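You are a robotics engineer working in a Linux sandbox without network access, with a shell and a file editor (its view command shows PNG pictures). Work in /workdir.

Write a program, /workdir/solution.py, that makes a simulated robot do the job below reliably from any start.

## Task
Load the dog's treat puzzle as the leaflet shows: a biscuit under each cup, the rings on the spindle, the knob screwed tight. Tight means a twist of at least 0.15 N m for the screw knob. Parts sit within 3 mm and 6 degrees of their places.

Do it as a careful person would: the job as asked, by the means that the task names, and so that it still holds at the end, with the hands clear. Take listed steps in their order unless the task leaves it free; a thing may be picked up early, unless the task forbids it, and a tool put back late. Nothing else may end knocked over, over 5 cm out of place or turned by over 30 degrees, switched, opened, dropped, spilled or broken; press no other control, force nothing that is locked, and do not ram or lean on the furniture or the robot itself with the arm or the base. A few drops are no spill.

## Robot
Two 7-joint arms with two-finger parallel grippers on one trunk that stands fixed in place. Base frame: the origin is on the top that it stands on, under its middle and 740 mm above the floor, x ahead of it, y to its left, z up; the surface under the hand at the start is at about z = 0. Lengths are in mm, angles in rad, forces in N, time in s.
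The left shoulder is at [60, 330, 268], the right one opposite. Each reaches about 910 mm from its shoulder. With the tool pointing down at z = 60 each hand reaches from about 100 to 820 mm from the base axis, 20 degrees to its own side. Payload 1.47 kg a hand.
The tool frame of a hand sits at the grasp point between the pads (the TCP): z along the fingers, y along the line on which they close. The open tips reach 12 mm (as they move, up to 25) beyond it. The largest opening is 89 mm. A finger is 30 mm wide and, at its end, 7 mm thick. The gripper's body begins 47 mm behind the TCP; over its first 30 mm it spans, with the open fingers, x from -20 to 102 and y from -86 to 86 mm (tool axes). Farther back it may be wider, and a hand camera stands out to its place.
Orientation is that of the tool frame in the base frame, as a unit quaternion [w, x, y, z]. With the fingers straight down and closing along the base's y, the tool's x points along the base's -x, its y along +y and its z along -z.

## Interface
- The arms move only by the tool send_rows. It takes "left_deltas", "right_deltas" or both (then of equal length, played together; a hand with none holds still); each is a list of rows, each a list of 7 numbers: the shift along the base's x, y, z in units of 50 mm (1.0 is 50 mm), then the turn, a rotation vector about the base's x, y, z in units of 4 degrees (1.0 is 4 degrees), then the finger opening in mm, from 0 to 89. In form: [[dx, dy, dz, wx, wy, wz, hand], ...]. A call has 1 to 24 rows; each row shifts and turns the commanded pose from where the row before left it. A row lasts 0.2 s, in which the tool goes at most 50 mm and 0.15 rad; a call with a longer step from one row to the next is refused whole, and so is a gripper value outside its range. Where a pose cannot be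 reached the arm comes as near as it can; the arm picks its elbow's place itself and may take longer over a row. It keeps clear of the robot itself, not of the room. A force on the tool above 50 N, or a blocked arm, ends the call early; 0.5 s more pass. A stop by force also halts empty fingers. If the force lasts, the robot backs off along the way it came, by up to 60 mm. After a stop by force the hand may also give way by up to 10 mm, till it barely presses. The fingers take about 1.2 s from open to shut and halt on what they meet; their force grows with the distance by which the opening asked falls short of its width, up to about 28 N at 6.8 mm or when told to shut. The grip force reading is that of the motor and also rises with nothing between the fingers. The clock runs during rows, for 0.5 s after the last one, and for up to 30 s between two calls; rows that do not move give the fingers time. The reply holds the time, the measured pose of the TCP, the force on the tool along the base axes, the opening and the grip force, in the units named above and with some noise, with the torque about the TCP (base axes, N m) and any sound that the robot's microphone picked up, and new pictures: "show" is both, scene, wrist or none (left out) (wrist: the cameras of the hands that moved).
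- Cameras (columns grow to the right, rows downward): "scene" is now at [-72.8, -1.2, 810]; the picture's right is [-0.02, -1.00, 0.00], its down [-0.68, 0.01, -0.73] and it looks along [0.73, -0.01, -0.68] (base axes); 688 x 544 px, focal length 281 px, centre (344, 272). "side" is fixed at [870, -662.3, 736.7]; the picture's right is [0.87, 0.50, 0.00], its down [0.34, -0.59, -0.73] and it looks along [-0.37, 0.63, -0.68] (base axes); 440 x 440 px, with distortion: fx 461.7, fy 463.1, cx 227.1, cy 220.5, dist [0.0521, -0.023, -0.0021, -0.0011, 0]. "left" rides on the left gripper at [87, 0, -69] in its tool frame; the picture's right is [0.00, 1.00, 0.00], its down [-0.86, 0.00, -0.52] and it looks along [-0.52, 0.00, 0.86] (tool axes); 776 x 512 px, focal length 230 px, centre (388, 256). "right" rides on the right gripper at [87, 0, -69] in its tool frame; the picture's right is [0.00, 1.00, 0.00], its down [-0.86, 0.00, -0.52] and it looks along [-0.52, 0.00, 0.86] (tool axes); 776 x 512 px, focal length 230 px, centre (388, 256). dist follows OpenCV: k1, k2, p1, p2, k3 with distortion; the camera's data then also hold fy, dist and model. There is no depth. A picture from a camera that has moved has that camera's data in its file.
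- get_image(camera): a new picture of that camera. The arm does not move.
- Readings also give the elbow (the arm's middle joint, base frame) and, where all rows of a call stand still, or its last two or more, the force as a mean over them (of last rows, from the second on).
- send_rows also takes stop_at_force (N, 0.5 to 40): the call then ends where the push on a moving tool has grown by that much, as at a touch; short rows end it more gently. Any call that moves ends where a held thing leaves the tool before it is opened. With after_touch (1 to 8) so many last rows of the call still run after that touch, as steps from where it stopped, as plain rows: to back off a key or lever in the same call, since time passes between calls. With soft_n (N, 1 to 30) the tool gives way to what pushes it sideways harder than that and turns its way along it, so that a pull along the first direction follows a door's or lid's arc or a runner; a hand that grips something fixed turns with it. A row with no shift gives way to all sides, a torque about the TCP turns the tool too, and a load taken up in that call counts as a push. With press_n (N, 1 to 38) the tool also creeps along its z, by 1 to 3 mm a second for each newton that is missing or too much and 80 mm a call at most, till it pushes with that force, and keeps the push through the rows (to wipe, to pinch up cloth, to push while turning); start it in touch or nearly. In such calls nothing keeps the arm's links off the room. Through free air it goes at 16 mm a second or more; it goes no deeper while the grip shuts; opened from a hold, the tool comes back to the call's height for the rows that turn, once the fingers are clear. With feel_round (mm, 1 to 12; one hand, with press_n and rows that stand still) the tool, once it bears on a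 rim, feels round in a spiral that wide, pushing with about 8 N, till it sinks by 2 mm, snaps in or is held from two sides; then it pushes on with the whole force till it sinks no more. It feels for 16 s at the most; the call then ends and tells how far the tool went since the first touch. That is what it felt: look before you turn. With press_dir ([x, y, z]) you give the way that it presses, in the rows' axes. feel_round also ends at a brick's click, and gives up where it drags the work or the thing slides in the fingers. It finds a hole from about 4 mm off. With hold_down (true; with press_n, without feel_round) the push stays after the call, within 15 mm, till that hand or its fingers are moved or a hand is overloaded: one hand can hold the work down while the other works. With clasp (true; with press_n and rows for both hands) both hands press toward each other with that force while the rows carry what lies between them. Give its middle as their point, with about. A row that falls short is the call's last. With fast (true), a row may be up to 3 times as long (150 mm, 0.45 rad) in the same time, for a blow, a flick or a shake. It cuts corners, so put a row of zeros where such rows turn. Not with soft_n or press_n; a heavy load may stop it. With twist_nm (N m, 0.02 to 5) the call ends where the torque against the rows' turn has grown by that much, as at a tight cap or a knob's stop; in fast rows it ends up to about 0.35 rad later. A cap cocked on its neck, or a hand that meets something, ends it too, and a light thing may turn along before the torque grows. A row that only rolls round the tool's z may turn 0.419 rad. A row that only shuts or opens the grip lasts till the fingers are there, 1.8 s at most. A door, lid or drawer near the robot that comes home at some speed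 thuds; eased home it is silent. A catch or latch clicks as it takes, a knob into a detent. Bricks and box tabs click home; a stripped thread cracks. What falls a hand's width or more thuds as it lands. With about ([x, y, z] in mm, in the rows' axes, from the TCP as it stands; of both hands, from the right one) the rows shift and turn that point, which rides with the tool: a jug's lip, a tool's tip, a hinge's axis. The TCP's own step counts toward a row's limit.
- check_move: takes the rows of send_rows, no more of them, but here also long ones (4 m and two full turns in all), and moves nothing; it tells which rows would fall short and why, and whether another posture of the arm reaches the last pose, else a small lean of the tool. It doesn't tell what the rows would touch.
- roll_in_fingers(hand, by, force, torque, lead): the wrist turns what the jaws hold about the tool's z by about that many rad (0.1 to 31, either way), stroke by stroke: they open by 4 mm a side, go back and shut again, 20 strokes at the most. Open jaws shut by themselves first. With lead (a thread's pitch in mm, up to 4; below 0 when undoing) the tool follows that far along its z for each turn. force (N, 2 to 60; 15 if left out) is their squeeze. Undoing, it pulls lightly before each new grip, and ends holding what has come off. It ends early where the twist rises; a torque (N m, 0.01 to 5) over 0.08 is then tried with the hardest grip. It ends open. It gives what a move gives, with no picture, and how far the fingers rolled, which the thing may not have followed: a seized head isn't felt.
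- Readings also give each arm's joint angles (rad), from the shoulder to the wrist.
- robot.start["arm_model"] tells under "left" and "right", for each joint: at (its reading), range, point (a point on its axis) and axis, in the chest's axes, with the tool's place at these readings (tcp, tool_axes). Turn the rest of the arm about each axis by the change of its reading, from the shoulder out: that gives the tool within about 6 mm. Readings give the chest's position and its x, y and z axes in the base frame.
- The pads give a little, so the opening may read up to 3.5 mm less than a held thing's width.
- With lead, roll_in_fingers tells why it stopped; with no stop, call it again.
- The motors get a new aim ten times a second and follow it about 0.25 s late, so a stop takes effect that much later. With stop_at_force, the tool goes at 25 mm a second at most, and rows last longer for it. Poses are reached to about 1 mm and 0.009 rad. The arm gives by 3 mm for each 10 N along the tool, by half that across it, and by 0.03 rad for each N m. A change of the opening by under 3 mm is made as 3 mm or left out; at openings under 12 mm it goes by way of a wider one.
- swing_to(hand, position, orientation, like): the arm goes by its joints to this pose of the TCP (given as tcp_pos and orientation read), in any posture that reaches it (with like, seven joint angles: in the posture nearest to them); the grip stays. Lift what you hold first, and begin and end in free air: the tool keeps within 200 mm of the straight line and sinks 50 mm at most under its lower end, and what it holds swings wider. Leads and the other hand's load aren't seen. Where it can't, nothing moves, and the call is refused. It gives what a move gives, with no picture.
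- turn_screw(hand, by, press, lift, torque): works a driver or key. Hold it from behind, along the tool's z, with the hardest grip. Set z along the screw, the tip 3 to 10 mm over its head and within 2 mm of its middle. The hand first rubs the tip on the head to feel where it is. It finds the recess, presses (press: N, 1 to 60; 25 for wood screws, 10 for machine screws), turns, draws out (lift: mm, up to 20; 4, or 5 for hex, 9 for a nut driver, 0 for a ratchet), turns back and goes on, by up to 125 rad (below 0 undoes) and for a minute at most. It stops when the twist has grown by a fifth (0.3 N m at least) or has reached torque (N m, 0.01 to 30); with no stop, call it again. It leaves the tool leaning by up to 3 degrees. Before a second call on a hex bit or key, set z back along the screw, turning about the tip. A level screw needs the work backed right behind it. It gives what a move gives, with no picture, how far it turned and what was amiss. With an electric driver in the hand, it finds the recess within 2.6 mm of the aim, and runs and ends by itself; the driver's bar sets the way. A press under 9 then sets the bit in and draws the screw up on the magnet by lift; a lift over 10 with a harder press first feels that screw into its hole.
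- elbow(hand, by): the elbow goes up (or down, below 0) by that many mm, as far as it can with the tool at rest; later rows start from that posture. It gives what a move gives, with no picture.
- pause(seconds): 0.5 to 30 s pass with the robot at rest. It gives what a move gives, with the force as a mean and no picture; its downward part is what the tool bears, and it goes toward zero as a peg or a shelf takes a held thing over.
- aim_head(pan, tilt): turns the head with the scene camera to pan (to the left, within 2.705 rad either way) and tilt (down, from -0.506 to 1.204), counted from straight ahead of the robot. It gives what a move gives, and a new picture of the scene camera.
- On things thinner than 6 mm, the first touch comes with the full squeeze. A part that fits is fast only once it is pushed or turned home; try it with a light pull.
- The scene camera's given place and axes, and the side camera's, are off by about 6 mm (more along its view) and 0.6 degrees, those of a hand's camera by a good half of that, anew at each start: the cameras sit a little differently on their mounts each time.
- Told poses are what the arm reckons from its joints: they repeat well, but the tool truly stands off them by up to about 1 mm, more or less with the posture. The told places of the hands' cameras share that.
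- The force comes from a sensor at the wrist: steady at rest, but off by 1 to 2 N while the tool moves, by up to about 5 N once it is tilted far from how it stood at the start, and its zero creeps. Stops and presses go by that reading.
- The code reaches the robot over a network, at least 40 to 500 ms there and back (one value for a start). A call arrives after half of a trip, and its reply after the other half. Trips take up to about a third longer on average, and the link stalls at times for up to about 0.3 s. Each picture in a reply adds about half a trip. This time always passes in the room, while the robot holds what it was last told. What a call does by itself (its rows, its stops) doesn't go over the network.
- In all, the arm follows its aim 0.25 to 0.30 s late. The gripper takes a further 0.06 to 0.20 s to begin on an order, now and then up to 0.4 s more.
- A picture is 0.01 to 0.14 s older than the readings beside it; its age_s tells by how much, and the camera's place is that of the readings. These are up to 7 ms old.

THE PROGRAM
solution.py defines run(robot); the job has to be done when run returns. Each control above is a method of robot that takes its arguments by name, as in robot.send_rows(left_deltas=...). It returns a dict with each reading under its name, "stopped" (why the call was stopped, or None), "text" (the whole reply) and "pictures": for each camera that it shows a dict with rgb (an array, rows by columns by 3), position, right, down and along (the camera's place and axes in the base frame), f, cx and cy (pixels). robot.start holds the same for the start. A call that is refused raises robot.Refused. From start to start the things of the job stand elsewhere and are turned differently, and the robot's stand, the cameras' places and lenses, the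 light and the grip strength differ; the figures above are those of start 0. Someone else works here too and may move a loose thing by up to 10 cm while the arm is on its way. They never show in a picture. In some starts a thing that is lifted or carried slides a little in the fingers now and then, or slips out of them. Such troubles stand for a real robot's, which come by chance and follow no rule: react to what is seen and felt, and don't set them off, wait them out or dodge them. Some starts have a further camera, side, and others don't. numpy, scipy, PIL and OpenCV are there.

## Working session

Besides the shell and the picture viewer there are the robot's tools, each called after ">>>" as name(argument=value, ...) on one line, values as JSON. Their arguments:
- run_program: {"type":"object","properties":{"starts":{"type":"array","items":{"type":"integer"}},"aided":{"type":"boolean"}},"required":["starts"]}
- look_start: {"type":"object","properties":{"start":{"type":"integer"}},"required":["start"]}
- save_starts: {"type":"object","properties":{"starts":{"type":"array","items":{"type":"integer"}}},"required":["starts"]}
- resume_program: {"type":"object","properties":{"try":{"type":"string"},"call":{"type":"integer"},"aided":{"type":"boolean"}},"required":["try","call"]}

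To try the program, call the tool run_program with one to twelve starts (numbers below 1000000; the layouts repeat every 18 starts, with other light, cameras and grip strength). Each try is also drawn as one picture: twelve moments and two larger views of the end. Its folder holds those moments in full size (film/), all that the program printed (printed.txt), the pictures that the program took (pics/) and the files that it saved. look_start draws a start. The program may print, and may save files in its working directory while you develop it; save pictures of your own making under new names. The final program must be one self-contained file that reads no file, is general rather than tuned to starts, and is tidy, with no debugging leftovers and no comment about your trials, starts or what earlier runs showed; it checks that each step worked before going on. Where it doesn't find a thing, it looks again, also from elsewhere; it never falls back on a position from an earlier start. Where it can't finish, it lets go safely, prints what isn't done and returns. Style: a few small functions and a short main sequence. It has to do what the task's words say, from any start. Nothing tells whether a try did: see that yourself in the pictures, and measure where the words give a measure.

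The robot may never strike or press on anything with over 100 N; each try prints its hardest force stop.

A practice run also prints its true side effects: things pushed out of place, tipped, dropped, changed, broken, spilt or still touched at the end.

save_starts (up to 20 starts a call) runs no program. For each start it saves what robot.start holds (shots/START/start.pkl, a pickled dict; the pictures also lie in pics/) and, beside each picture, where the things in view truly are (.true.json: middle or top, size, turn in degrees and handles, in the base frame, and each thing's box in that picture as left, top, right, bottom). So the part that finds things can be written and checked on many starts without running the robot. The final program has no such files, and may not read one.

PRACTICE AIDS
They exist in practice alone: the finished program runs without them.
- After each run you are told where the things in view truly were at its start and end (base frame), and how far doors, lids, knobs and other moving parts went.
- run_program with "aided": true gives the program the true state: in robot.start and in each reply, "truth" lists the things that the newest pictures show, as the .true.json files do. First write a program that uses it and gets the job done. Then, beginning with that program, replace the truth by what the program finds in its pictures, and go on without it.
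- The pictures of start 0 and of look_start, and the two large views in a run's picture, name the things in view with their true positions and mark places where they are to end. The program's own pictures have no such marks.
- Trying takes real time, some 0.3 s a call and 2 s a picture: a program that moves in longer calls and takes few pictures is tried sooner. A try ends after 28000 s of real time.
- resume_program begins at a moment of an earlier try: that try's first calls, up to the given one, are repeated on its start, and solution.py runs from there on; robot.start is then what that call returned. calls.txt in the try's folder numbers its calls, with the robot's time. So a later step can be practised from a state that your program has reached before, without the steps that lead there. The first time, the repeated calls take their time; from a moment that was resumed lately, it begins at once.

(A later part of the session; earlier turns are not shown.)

```bash
cd /workdir; ls; wc -l src/*.py; cat src/a_vision.py
```

```text
build.py
colstat.py
devlib.py
dv.py
ed.py
geo.pkl
geo.py
geofit.py
geofit2.py
harness.py
leaf.py
lib0.py
mkh.py
mont.py
pics
rect.py
runs
shots
slides.py
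sol_017.py
solution.py
src
src_old1
src_old2
start0
summ.py
t1.py
t2.py
t_a.py
t_board.py
t_like.py
t_marrow.py
t_plan.py
t_show.py
t_tray.py
t_tray2.py
view
vis0.py
  470 src/a_vision.py
  220 src/b_hand.py
  623 src/c_task.py
   33 src/z_dev.py
 1346 total
"""Loads the dog's treat puzzle in the order of its leaflet.

Every part is found by fitting its shape to the pictures of the hand cameras,
set down under force control, and looked at again before the next step begins.
Poses are 4 x 4 matrices in the base frame; lengths are in mm, angles in rad.
"""
from collections import Counter, namedtuple
from dataclasses import dataclass
from functools import lru_cache
from operator import itemgetter

import cv2
import numpy as np
from numpy import pi, radians
from numpy.linalg import inv, norm
from scipy.optimize import least_squares
from scipy.spatial.transform import Rotation


class Trouble(Exception):
    """A step did not work."""


first = itemgetter(0)


# ---------------------------------------------------------------- poses

def pose(shift=(0, 0, 0), turn=(0, 0, 0)):
    T = np.eye(4)
    T[:3, :3] = Rotation.from_rotvec(turn).as_matrix()
    T[:3, 3] = shift
    return T


def nudged(T, shift=(0, 0, 0), turn=(0, 0, 0)):
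    """T, turned about its own origin and shifted, both in the base's axes."""
    moved = pose(turn=turn) @ T
    moved[:3, 3] = T[:3, 3] + shift
    return moved


def between(A, B):
    """The shift and the turn that nudge A to B."""
    turn = Rotation.from_matrix(B[:3, :3] @ A[:3, :3].T).as_rotvec()
    return B[:3, 3] - A[:3, 3], turn


def apply(T, points):
    return np.asarray(points) @ T[:3, :3].T + T[:3, 3]


def tilt(T):
    return np.arccos(np.clip(T[2, 2], -1, 1))


def upright(T):
    """T, turned the shortest way till its z points up."""
    return nudged(T, turn=unit(np.cross(T[:3, 2], (0, 0, 1))) * tilt(T))


def unit(v):
    return v / (norm(v, axis=-1, keepdims=True) + 1e-9)


def wrap(angle, period=2 * pi):
    return (angle + period / 2) % period - period / 2


def grid(*axes):
    return np.stack(np.meshgrid(*axes), -1).reshape(-1, len(axes)).astype(float)


def span(half, step):
    return np.arange(-half, half + step / 2, step)


# ---------------------------------------------------------------- the puzzle

# An upright prism or cone, round if it has no sides. r0 and r1 are its inner
# radius at the foot and at the top; its bore widens upward by flare. A square
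# one becomes an oblong by long, which is added to both its ends along x.
Solid = namedtuple("Solid", "colour z0 z1 r0 r1 bore flare sides phase x y long",
                   defaults=(0, 0, 0, 0, 0, 0, 0))
Seat = namedtuple("Seat", "sides phase x y")
# width: between the jaws; hold: the height of the finger tips on the part.
# A treat is soft, and the same either way up.
Kind = namedtuple("Kind", "shape height width hold treat", defaults=(0, 0, False))

BOARD_TOP, SPINDLE_FOOT, SPINDLE_TOP = 20.6, 26.5, 91.1
SEATS = {"red": Seat(0, 0, -98, 42), "yellow": Seat(4, 0, 98, 42),
         "green": Seat(6, pi / 6, -98, -42), "blue": Seat(5, -pi / 2, 98, -42)}


def seat_shape(colour):
    seat = SEATS[colour]
    return (Solid(colour, BOARD_TOP, BOARD_TOP + 8, 24.25, 24.25, 20.2, 1.7, *seat),
            Solid(colour, BOARD_TOP, BOARD_TOP + 5, 14.6, 14.6, 11.6, 1.0, 0, 0, seat.x, seat.y))


def cup_shape(colour):
    return (Solid(colour, 0, 27.9, 19.4, 19.4, 0, 0, *SEATS[colour][:2]),
            Solid(colour, 27.9, 47.9, 7.3, 8.8))


KINDS = {
    "board": Kind(sum(map(seat_shape, SEATS), ()) + (
        Solid(None, BOARD_TOP, SPINDLE_FOOT, 17.8, 17.8),
        Solid(None, SPINDLE_FOOT, SPINDLE_TOP, 6, 6)), SPINDLE_TOP),
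    "parts tray": Kind((Solid(None, 13, 13.5, 84.6, 84.6, 82, sides=4, long=55),), 14),
    "treat tray": Kind((Solid(None, 13, 13.5, 84.6, 84.6, 82, sides=4, long=35),), 14),
    "marrow biscuit": Kind((Solid("tan", 0.8, 18.8, 10, 10), Solid(None, 18.8, 19.6, 9, 8.6),
                            Solid("brown", 19.6, 19.8, 5.4, 5.4)), 20, 20, 10.5, True),
    "ring biscuit": Kind((Solid("brown", 0.2, 11.5, 21, 21, 8.6),), 12, 42, 2, True),
    "chew ring": Kind((Solid("purple", 0, 11.9, 24.55, 24.55, 6.6),), 12, 49.2, 2, True),
    "screw knob": Kind((Solid("orange", 0, 17.2, 17.6, 17.8),
                        Solid("orange", 17.2, 23.9, 16, 15)), 28, 36, 3),
    **{f"{colour} cup": Kind(cup_shape(colour), 48, 20, 31) for colour in SEATS},
}

# The range of hue, in degrees, and the least saturation of each colour.
COLOURS = {"red": (-14, 12, 0.4), "brown": (12, 29, 0.33), "orange": (14, 37, 0.5),
           "tan": (12, 41, 0.27), "yellow": (35, 62, 0.58), "green": (95, 148, 0.36),
           "blue": (205, 236, 0.38), "purple": (244, 290, 0.27)}


@dataclass(eq=False)
class Thing:
    kind: str
    T: np.ndarray

    @property
    def shape(self):
        return KINDS[self.kind].shape

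    @property
    def middle(self):
        return apply(self.T, (0, 0, KINDS[self.kind].height / 2))

    @property
    def lies(self):
        return tilt(self.T) > radians(40)

    @property
    def points(self):
        return apply(self.T, np.vstack([points for points, _ in rims(self.shape)]))

    @property
    def foot(self):
        """The point under the middle that is level with the lowest one."""
        return np.r_[self.middle[:2], self.points[:, 2].min()]

    def turned(self, turn):
        """The pose after a turn about the middle."""
        return pose(self.middle, turn) @ pose(-self.middle) @ self.T


def contains(solid, points, margin=0.1):
    x, y = points[..., 0] - solid.x, points[..., 1] - solid.y
    r = np.hypot(x, y)
    if solid.sides:
        r *= np.cos(wrap(np.arctan2(y, x) - solid.phase, 2 * pi / solid.sides))
    z = points[..., 2]
    up = (z - solid.z0) / (solid.z1 - solid.z0)
    inner = solid.bore + solid.flare * up + margin if solid.bore else -1
    return ((z > solid.z0 + margin) & (z < solid.z1 - margin)
            & (r > inner) & (r < solid.r0 + (solid.r1 - solid.r0) * up - margin))


def level(angles):
    return np.stack([np.cos(angles), np.sin(angles), np.zeros_like(angles)], -1)


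def rim(solid, radius, z, pitch):
    """Points along one level edge of a solid, and the edge's direction there."""
    if solid.sides:
        half = pi / solid.sides
        count = max(1, int(2 * radius * np.tan(half) / pitch))
        angles = solid.phase + np.repeat(np.arange(solid.sides), count) * 2 * half
        along = np.tile(np.linspace(-1, 1, count + 2)[1:-1], solid.sides) * np.tan(half)
    else:
        angles = np.linspace(0, 2 * pi, max(6, int(2 * pi * radius / pitch)), endpoint=False)
        along = 0 * angles
    ways = level(angles + pi / 2)
    points = (level(angles) + along[:, None] * ways) * (radius + solid.long, radius, 0)
    return points + (solid.x, solid.y, z), ways


@lru_cache(None)
def rims(shape):
    found = []
    for s in shape:
        circles = [(s.r0, s.z0), (s.r1, s.z1), (s.bore, s.z0), (s.bore + s.flare, s.z1)]
        found += [rim(s, r, z, 6 if s.long else 2) for r, z in circles if r]
    return found


def flanks(solid, eye):
    """Points along a solid's upright edges, or along its outline as seen from eye."""
    axis = np.array([solid.x, solid.y, 0])
    if solid.sides:
        half = pi / solid.sides
        outs = level(solid.phase + (2 * np.arange(solid.sides) + 1) * half) / np.cos(half)
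    else:
        x, y, z = eye - axis
        radius = solid.r0 + (solid.r1 - solid.r0) * (z - solid.z0) / (solid.z1 - solid.z0)
        spread = np.arccos(np.clip(radius / (np.hypot(x, y) + 1e-9), -1, 1))
        outs = level(np.arctan2(y, x) + np.array([spread, -spread]))
    up = np.linspace(0, 1, int((solid.z1 - solid.z0) / 2) + 2)[1:-1, None]
    for out in outs:
        foot = axis + solid.r0 * out + (0, 0, solid.z0)
        rise = (solid.r1 - solid.r0) * out + (0, 0, solid.z1 - solid.z0)
        yield foot + up * rise, np.ones_like(up) * unit(rise)


def edges(shape, eye):
    found = rims(shape) + [edge for solid in shape for edge in flanks(solid, eye)]
    return np.vstack([p for p, _ in found]), np.vstack([w for _, w in found])


@lru_cache(None)
def flesh(shape):
    """Points well inside the shape, by the colour that they show."""
    points = {}
    for s in shape:
        if s.colour:
            radius = (s.r0 + s.bore + s.flare / 2) / 2 if s.bore else 0.6 * s.r0
            ups = (0.2, 0.8) if s.z1 - s.z0 > 15 else (0.6,)
            for up in ups:
                points.setdefault(s.colour, []).append(
                    rim(s, radius, s.z0 + up * (s.z1 - s.z0), 14)[0])
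    return {colour: np.vstack(p) for colour, p in points.items()}


# ---------------------------------------------------------------- the gripper

MOUNT = pose((86.6, 0, -68.6), (0, -0.5436, 0)) @ pose(turn=(0, 0, pi / 2))


def tip(opening):
    """How far the finger tips reach beyond the TCP: they swing on 55 mm links."""
    return np.sqrt(55 ** 2 - (opening / 2 - 9) ** 2) - 30


def finger_boxes(opening):
    """Low and high corners, in the tool frame, of boxes round the fingers."""
    end, y = tip(opening), opening / 2
    boxes = [((-19, -y - 30, -60), (19, y + 30, end - 37))]
    for thick, back in ((7, 0), (14, 14)):
        boxes += [((-15, y, end - 37), (15, y + thick, end - back)),
                  ((-15, -y - thick, end - 37), (15, -y, end - back))]
    return np.array(boxes, float)


# ---------------------------------------------------------------- seeing

LIKELY, SURE = 0.45, 0.57       # grades of likeness between a picture and a thing


def lookup(image, pixels):
    """The image's values at an array of pixels; zero outside of it."""
    flat = pixels.reshape(-1, 2).astype(np.float32)
    rows = np.resize(flat, (len(flat) // 4096 + 1, min(4096, len(flat) + 1), 2))
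    values = cv2.remap(image, rows, None, cv2.INTER_LINEAR)
    channels = image.shape[2:]
    return values.reshape(-1, *channels)[:len(flat)].reshape(*pixels.shape[:-1], *channels)


def colour_maps(rgb):
    hsv = cv2.cvtColor(cv2.GaussianBlur(rgb.astype(np.float32) / 255, (0, 0), 1), cv2.COLOR_RGB2HSV)
    maps = {}
    for colour, (low, high, least) in COLOURS.items():
        off = np.abs(wrap(hsv[..., 0] - (low + high) / 2, 360)) - (high - low) / 2
        match = np.clip(0.5 - off / 4, 0, 1) * np.clip(0.5 + (hsv[..., 1] - least) / 0.12, 0, 1)
        maps[colour] = cv2.GaussianBlur(match.astype(np.float32), (0, 0), 1)
    return maps


def gradients(rgb):
    """Colour slopes in linear light, where blur does not move an edge."""
    light = cv2.GaussianBlur((rgb.astype(np.float32) / 255) ** 2.2, (0, 0), 0.6)
    around = cv2.GaussianBlur(light.mean(2), (0, 0), 6)[..., None] + 0.01
    gain = 0.2 / around ** 0.6
    return cv2.Scharr(light, -1, 1, 0) * gain, cv2.Scharr(light, -1, 0, 1) * gain


class View:
    """A picture of a hand camera, ready for matching shapes."""

    def __init__(self, picture, opening, camera_error):
        self.told = pose(picture["position"])
        axes = np.array([picture["right"], picture["down"], picture["along"]]).T
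        self.told[:3, :3] = Rotation.from_matrix(axes).as_matrix()
        self.camera = self.told @ camera_error
        self.tool = self.told @ inv(MOUNT)
        self.opening = opening
        self.f = picture["f"]
        self.centre = np.array([picture["cx"], picture["cy"]]) - 0.5
        self.colours = colour_maps(picture["rgb"])
        self.grey = picture["rgb"].mean(2).astype(np.float32) + 1
        self.gx, self.gy = gradients(picture["rgb"])
        self.ridges = [self.ridge_map(k * pi / 8) for k in range(8)]

    def ridge_map(self, angle):
        """Where there is an edge across this direction, give or take a pixel."""
        along, across = (self.gx * np.float32(np.cos(a)) + self.gy * np.float32(np.sin(a))
                         for a in (angle, angle + pi / 2))
        strength = np.clip(norm(along, axis=2) - 0.7 * norm(across, axis=2), 0, 1)
        return cv2.GaussianBlur(cv2.dilate(strength, np.ones((3, 3))), (0, 0), 1)

    def project(self, points, camera=None):
        seen = apply(inv(self.camera if camera is None else camera), points)
        return self.f * seen[..., :2] / np.maximum(seen[..., 2:], 1) + self.centre

    def sees(self, points, things=()):
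        """Which points lie in the picture, hidden by neither the hand nor the things."""
        eye = self.camera[:3, 3]
        pixels = self.project(points)
        clear = ((pixels > 4) & (pixels < self.centre * (2, 1.58) - 4)).all(1)
        start, end = apply(inv(self.tool), eye), apply(inv(self.tool), points)
        for low, high in finger_boxes(self.opening):
            a, b = ((corner - start) / (end - start + 1e-9) for corner in (low - 0.8, high + 0.8))
            clear &= np.minimum(a, b).max(1) > np.minimum(np.maximum(a, b).min(1), 1)
        for thing in things:
            local = apply(inv(thing.T), points)
            rays = unit(apply(inv(thing.T), eye) - local)
            for s in thing.shape:
                size = np.hypot(1.25 * max(s.r0, s.r1), (s.z1 - s.z0) / 2)
                gap = (s.x, s.y, (s.z0 + s.z1) / 2) - local
                ahead = (gap * rays).sum(1)
                near = np.flatnonzero(clear & (norm(gap - ahead[:, None] * rays, axis=1) < size))
                steps = np.maximum(ahead[near, None] - size, 0.5) + np.arange(0, 2 * size, 0.9)
                marched = local[near, None] + steps[..., None] * rays[near, None]
                clear[near[contains(s, marched).any(1)]] = False
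        return clear

    def outline(self, thing, others=()):
        """The thing's visible edge points, and the edges' normals in the picture."""
        points, ways = edges(thing.shape, apply(inv(thing.T), self.camera[:3, 3]))
        ahead, points = apply(thing.T, points + 0.1 * ways), apply(thing.T, points)
        shown = self.sees(points, [thing, *others])
        ways = unit(self.project(ahead[shown]) - self.project(points[shown]))
        return points[shown], ways[:, ::-1] * (-1, 1)

    def nearest_edges(self, pixels, normals, reach):
        """How far along each normal the picture's edge lies, and its strength."""
        steps = span(reach + 0.5, 0.5)
        slope = 0
        for aside in (-1, 0, 1):
            line = pixels + aside * normals[:, ::-1] * (1, -1)
            line = line[:, None] + steps[:, None] * normals[:, None]
            slope = slope + (lookup(self.gx, line) * normals[:, None, :1]
                             + lookup(self.gy, line) * normals[:, None, 1:]) / 3
        slope = norm(slope, axis=2)
        before, here, after = slope[:, :-2], slope[:, 1:-1], slope[:, 2:]
        peaks = ((here >= before) & (here > after)) * here * np.exp(-(steps[1:-1] / reach) ** 2)
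        best = np.arange(len(pixels)), peaks.argmax(1)
        bend = np.minimum(before[best] - 2 * here[best] + after[best], -1e-6)
        offsets = steps[1:-1][best[1]] + np.clip((before[best] - after[best]) / bend / 4, -0.5, 0.5)
        return offsets, np.minimum(here[best], 1) * (peaks[best] > 0)

    def colour_match(self, thing, shifts, others=None):
        """The share of the thing that shows its colour, for each shift of it."""
        shares = []
        for colour, points in flesh(thing.shape[:1] if thing.lies else thing.shape).items():
            points = apply(thing.T, points)
            if others is not None:
                points = points[self.sees(points, others)]
            if len(points):
                shares.append(lookup(self.colours[colour], self.project(points + shifts[:, None])).mean(1))
        if not shares:
            return np.zeros(len(shifts))
        return np.mean(shares, 0) if thing.kind == "board" else np.min(shares, 0)

    def edge_match(self, thing, shifts, others=()):
        """The share of the thing's edges that the picture shows, for each shift of it."""
        points, normals = self.outline(thing, others)
        bins = np.round(np.arctan2(normals[:, 1], normals[:, 0]) * 8 / pi).astype(int) % 8
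        pixels = self.project(points + shifts[:, None])
        total = sum(lookup(self.ridges[k], pixels[:, bins == k]).sum(1) for k in range(8))
        return total / (len(points) + 10)

    def likeness(self, thing, others=()):
        """From 0 to 1: how well the picture bears out the thing at its exact pose."""
        points, normals = self.outline(thing, others)
        offsets, strength = self.nearest_edges(self.project(points), normals, 2)
        sharp = (np.minimum(2 * strength, 1) * np.exp(-(offsets / 1.2) ** 2)).sum() / (len(points) + 10)
        return sharp * min(1, self.colour_match(thing, np.zeros((1, 3)), others)[0] / 0.7)


def fit(views, thing, slack, others=(), axes=np.eye(3), reaches=(4, 3, 3, 2, 2, 2, 1.5, 1.5, 1.5)):
    """The thing, moved so that its edges lie on those of the pictures.

    slack is how far it may well be from its pose: three shifts and three turns
    in degrees, along the given axes.
    """
    basis = np.kron(np.eye(2), axes)
    prior = basis @ np.diag(1 / np.r_[slack[:3], radians(slack[3:])] ** 2) @ basis.T
    fitted = Thing(thing.kind, thing.T)
    for reach in reaches:
        normal, pull = prior.copy(), prior @ np.concatenate(between(fitted.T, thing.T))
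        for view in views:
            points, normals = view.outline(fitted, others)
            pixels = view.project(points)
            offsets, strength = view.nearest_edges(pixels, normals, reach)
            slopes = np.stack([((view.project(points + 0.01 * e) - pixels) * normals).sum(1) * 100
                               for e in np.eye(3)], 1)
            slopes = np.hstack([slopes, np.cross(points - fitted.T[:3, 3], slopes)])
            weights = (strength / (1 + (offsets / (0.45 * reach)) ** 2)) ** 2
            normal += slopes.T @ (slopes * weights[:, None])
            pull += slopes.T @ (offsets * weights)
        change = 1.3 * np.linalg.solve(normal, pull)
        fitted.T = nudged(fitted.T, change[:3], change[3:])
    return fitted


def candidates(views, kind, poses, shifts, others=(), count=1):
    """The best matches of a kind among all these poses, each under all these shifts."""
    colours = [np.min([view.colour_match(Thing(kind, T), shifts) for view in views], 0) for T in poses]
    least = max(0.1, 0.6 * np.max(colours))
    scored = []
    for T, colour in zip(poses, colours):
        likely = np.flatnonzero(colour > least)
        patches = np.round(shifts[likely] / 50)
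        for patch in np.unique(patches, axis=0):
            among = likely[(patches == patch).all(1)]
            middle = shifts[among].mean(0)
            score = colour[among] * sum(view.edge_match(
                Thing(kind, nudged(T, middle)), shifts[among] - middle, others) for view in views)
            scored.append((score.max(), Thing(kind, nudged(T, shifts[among[score.argmax()]]))))
    best = []
    for _, thing in sorted(scored, key=first, reverse=True):
        if len(best) < count and all(norm(thing.middle - b.middle) > 18 for b in best):
            best.append(thing)
    return best


def search_board(view, around, heights=(0,)):
    """The best guess, if there is any, at the board's pose near a point."""
    turns = [pose((*around[:2], 0), (0, 0, yaw)) for yaw in np.arange(0, 2 * pi, radians(4))]
    for rough in candidates([view], "board", turns, grid(span(200, 5), span(200, 5), [0])):
        turns = [nudged(rough.T, turn=(0, 0, yaw)) for yaw in radians(span(3, 1))]
        yield from candidates([view], "board", turns, grid(span(6, 1), span(6, 1), heights))


def match_rim(view, tray, turn, shift, steps):
    """The tray, moved within these bounds onto the bright line of its rim, and how well it fits."""
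    wall = tray.shape[0]
    crest = rim(wall, (wall.r0 + wall.bore) / 2, wall.z1, 10)[0]
    lines = cv2.GaussianBlur(view.grey, (0, 0), 0.7) / cv2.GaussianBlur(view.grey, (0, 0), 2) - 1
    lines = cv2.dilate(np.clip(lines / 0.08, 0, 1), np.ones((1 + 2 * int(shift / steps / 2),) * 2))
    poses = [nudged(tray.T, turn=(0, 0, yaw)) for yaw in radians(span(turn, min(2, turn / 6)))]
    shifts = grid(span(shift, shift / steps), span(shift, shift / steps), [0])
    scores = np.array([lookup(lines, view.project(apply(T, crest) + shifts[:, None])).mean(1)
                       - 0.02 * norm(shifts, axis=1) / shift for T in poses])
    best = np.unravel_index(scores.argmax(), scores.shape)
    return Thing(tray.kind, nudged(poses[best[0]], shifts[best[1]])), scores[best]


def track_tray(view, tray):
    """The tray with its pose made exact, if the picture shows enough of it."""
    moved, score = match_rim(view, tray, 3, 7, 10)
    log('   tray', view.n, tray.kind, moved.T[:3, 3], np.degrees(between(tray.T, moved.T)[1][2]), score)  #DEV
    return moved if score > 0.4 else tray


def search_tray(view, kind, around):
    """The tray that lies near a point, or None."""
    tray, score = match_rim(view, Thing(kind, pose(around)), 90, 120, 30)
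    return track_tray(view, tray) if score > 0.5 else None
```

```bash
cd /workdir; cat src/b_hand.py
```

```text
# ---------------------------------------------------------------- the hands

DOWN = pose(turn=(0, pi, 0))
CLEAR = 120             # what is higher than this passes over everything on the top
NEAREST = 370           # a searching hand keeps this far out, away from the leaflet
LIGHT_GRIP = 5.2        # N: it dents no biscuit and leaves a chew ring round


def tool_pose(position, yaw, pitch=0):
    """Fingers down; at yaw 0 the camera is on the robot's side, and pitch leans them its way."""
    return pose(position, (0, 0, yaw)) @ DOWN @ pose(turn=(0, pitch, 0))


class Hand:
    def __init__(self, robot, side):
        self.robot, self.side = robot, side
        self.sign = 1 if side == "left" else -1
        self.shoulder = np.array([60, 330 * self.sign, 268])
        self.camera_error = np.eye(4)
        self.opening = 89
        self.held = None        # the held part, with its pose in the tool frame
        self.source = None      # the pose that it was taken from
        self.gripped = 0        # the width that it should have
        self.offset = 0         # from the told TCP to the one that the camera's place implies
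        self.read(robot.start)
        told = View(robot.start["pictures"][side], self.opening, self.camera_error).tool
        self.offset, self.tool = told[:3, 3] - self.tool[:3, 3], told

    def read(self, reply):
        w, x, y, z = reply[f"{self.side}_orientation"]
        self.tool = pose(np.add(reply[f"{self.side}_tcp_pos"], self.offset),
                         Rotation.from_quat((x, y, z, w)).as_rotvec())
        self.width = reply[f"{self.side}_width"]
        self.squeeze = reply[f"{self.side}_grasp_force"]
        self.twist = reply[f"{self.side}_moment"][2]
        self.reply = reply
        return reply

    def send(self, steps, **options):
        """Plays (shift, turn) steps; tells whether they were stopped."""
        rows = [np.r_[np.divide(shift, 50), np.degrees(turn) / 4, self.opening].tolist()
                for shift, turn in steps]
        for n in range(0, len(rows), 24):
            deltas = {f"{self.side}_deltas": rows[n:n + 24]}
            self.read(self.robot.send_rows(**deltas, **options))
            if self.held and not self.grips():
                raise Trouble(f"the {self.held.kind} has slipped out")
            if self.reply["stopped"]:
                log('   stop', self.reply['stopped'][:90], self.tool[:3, 3], self.reply[self.side + '_contact_force'])  #DEV
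                return True
        return False

    def rest(self, rows=1, **options):
        self.send([(np.zeros(3), np.zeros(3))] * rows, **options)

    def look(self):
        self.rest(show="wrist")
        view = View(self.reply["pictures"][self.side], self.width, self.camera_error)
        self.tool = view.tool
        view.n = dev_record(self)  #DEV
        return view

    def set_opening(self, opening):
        self.opening = float(np.clip(opening, 0, 89))
        self.rest()

    def yaw(self, tool):
        """The tool's yaw, counted within the range of this hand's wrist."""
        middle = self.sign * radians(150)
        return middle + wrap(np.arctan2(-tool[0, 1], tool[1, 1]) - middle)

    def outward(self, point):
        """The yaw that puts the camera on the side away from the shoulder."""
        x, y = point[:2] - self.shoulder[:2]
        return self.sign * np.clip(pi + self.sign * np.arctan2(y, x), radians(110), radians(200))

    def reaches(self, tool):
        """Whether the arm gets there with ease, and without leaning toward the leaflet."""
        axis = tool[:3, 2]
        flange = tool[:3, 3] - 247 * axis
        inward = self.shoulder - flange
        wrist = flange + 76 * unit(inward - (inward @ axis) * axis)
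        return (200 < norm(wrist - self.shoulder) < 600 and self.sign * tool[1, 3] > -250
                and flange[0] > min(NEAREST - 40, tool[0, 3] - 20)
                and radians(55) < self.sign * self.yaw(tool) < radians(255))

    def steps(self, start, goal, stride):
        swing = self.yaw(goal) - self.yaw(start)
        shift, lean = between(start, nudged(goal, turn=(0, 0, -swing)))
        count = int(max(norm(shift) / stride, (abs(swing) + norm(lean)) / 0.14)) + 1
        way = [nudged(nudged(start, k * shift, k * lean), turn=(0, 0, k * swing))
               for k in np.linspace(0, 1, count + 1)]
        return [between(a, b) for a, b in zip(way, way[1:])]

    def move(self, *goals):
        way = zip((self.tool, *goals), goals)
        if self.send([step for start, goal in way for step in self.steps(start, goal, 40)]):
            raise Trouble(f"the {self.side} arm was stopped: {self.reply['stopped']}")
        if norm(between(self.tool, goals[-1])[0]) > 8:
            raise Trouble(f"the {self.side} arm fell short")

    def feel(self, goal, stride=1.2):
        """Goes slowly toward the goal; tells how far short of it a touch came, if any."""
        touched = self.send(self.steps(self.tool, goal, stride), stop_at_force=3 if stride < 2 else 4)
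        return norm(between(self.tool, goal)[0]) if touched else 0

    def carried(self, tool=None):
        return Thing(self.held.kind, (self.tool if tool is None else tool) @ self.held.T)

    def raised(self, tool, clear=CLEAR):
        """The pose, lifted till the fingers and their load are above a height."""
        lowest = apply(tool, [(-15, 0, 25), (15, 0, 25)])[:, 2].min()
        if self.held:
            lowest = min(lowest, self.carried(tool).foot[2])
        return nudged(tool, (0, 0, max(0, clear - lowest)))

    def travel(self, goal, clear=CLEAR):
        """Up, and across to above the goal."""
        self.move(self.raised(self.tool, clear), self.raised(goal, clear))
        self.lift_elbow()

    def lift_elbow(self):
        """A high elbow keeps the arm off the leaflet and its joints off their limits."""
        if abs(self.reply[f"{self.side}_joint angles"][2]) > 0.7:
            self.read(self.robot.elbow(hand=self.side, by=200))

    def viewpoint(self, point, height):
        """The pose for looking down on a point, leaning only as much as the reach needs."""
        yaw = self.outward(np.asarray(point))
        for pitch in radians((0, 15, 30)):
            x, y, _ = point + (height * (1.3 * pitch - 0.8) + 120) * level(np.array(yaw))
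            tool = tool_pose((max(x, NEAREST), y, height), yaw, pitch)
            if self.reaches(tool):
                break
        return tool

    def park(self):
        goal = tool_pose((430, 420 * self.sign, 230), self.sign * radians(160))
        if norm(between(self.tool, goal)[0]) > 5:
            self.travel(goal)

    def grip(self, width, soft=False):
        """Shuts firmly on a hard part, and with just a few newtons on a soft one."""
        self.gripped = width
        if not soft:
            return self.set_opening(width - 10)
        asked = width - 2.6
        for attempt in range(4):
            if attempt:
                asked += np.clip((self.squeeze - LIGHT_GRIP) / 3, -1.2, 1.2)
                self.set_opening(asked + 7)
            self.set_opening(asked)
            self.rest()
            log('   squeeze', asked, self.width, self.squeeze)  #DEV
            if abs(self.squeeze - LIGHT_GRIP) < 1.8:
                return

    def grips(self):
        return self.squeeze > 1.2 and abs(self.width - self.gripped) < 7

    def set_down(self, goal):
        """Carries the held part to the goal, and lowers it till it bears."""
        self.travel(goal)
        if not self.feel(nudged(goal, (0, 0, 12)), 4):
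            self.feel(nudged(goal, (0, 0, -3)))

    def let_go(self, spare=12):
        """Opens a little and rises."""
        self.held = None
        self.set_opening(max(self.width, self.opening) + spare)
        self.move(self.raised(self.tool))


def reconcile(views, boards):
    """The camera's error and the board that best explain where each view shows the board."""
    landmarks = grid((-98, 98), (-42, 42), (BOARD_TOP, 60))
    seen = [view.project(apply(board.T, landmarks)) for view, board in zip(views, boards)]

    def unpack(x):
        return pose(x[:3], x[3:6]), pose((x[6], x[7], 0), (0, 0, x[8]))

    def misfit(x):
        error, T = unpack(x)
        return np.concatenate([x[:3] / 6, x[3:6] / 0.012] + [
            (view.project(apply(T, landmarks), view.told @ error) - pixels).ravel()
            for view, pixels in zip(views, seen)])

    T = boards[-1].T
    guess = np.r_[np.zeros(6), T[:2, 3], np.arctan2(T[1, 0], T[0, 0])]
    solved = least_squares(misfit, guess, x_scale="jac", loss="soft_l1", f_scale=0.5)
    log('calibrated', solved.x[:3], np.degrees(solved.x[3:6]), 'board', solved.x[6:8], np.degrees(solved.x[8]), 'rms', solved.fun[6:].reshape(len(views), -1).std(1))  #DEV
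    if np.abs(solved.fun[6:]).mean() > 1.5:
        raise Trouble("the views of the puzzle board disagree")
    error, T = unpack(solved.x)
    return error, Thing("board", T)


def calibrate(hand, around):
    """Finds the board, and from several views of it the camera's true place on the hand."""
    views, boards = [], []
    for yaw, height in ((70, 190), (130, 145), (190, 190), (240, 145)):
        hand.travel(tool_pose((*around[:2], height), hand.sign * radians(yaw)))
        view = hand.look()
        for rough in search_board(view, around, span(10, 2)):
            board = fit([view], rough, (10, 10, 10, 1, 1, 3))
            log('calib', view.n, board.T[:3, 3], view.likeness(board))  #DEV
            if view.likeness(board) > LIKELY:
                around = board.T[:3, 3]
                views.append(view)
                boards.append(board)
    if len(views) < 3:
        raise Trouble("the puzzle board is not to be seen")
    for _ in range(3):
        hand.camera_error, board = reconcile(views, boards)
        for view in views:
            view.camera = view.told @ hand.camera_error
        boards = [fit([view], board, (3, 3, 3, 0.5, 0.5, 1)) for view in views]
    return board
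```

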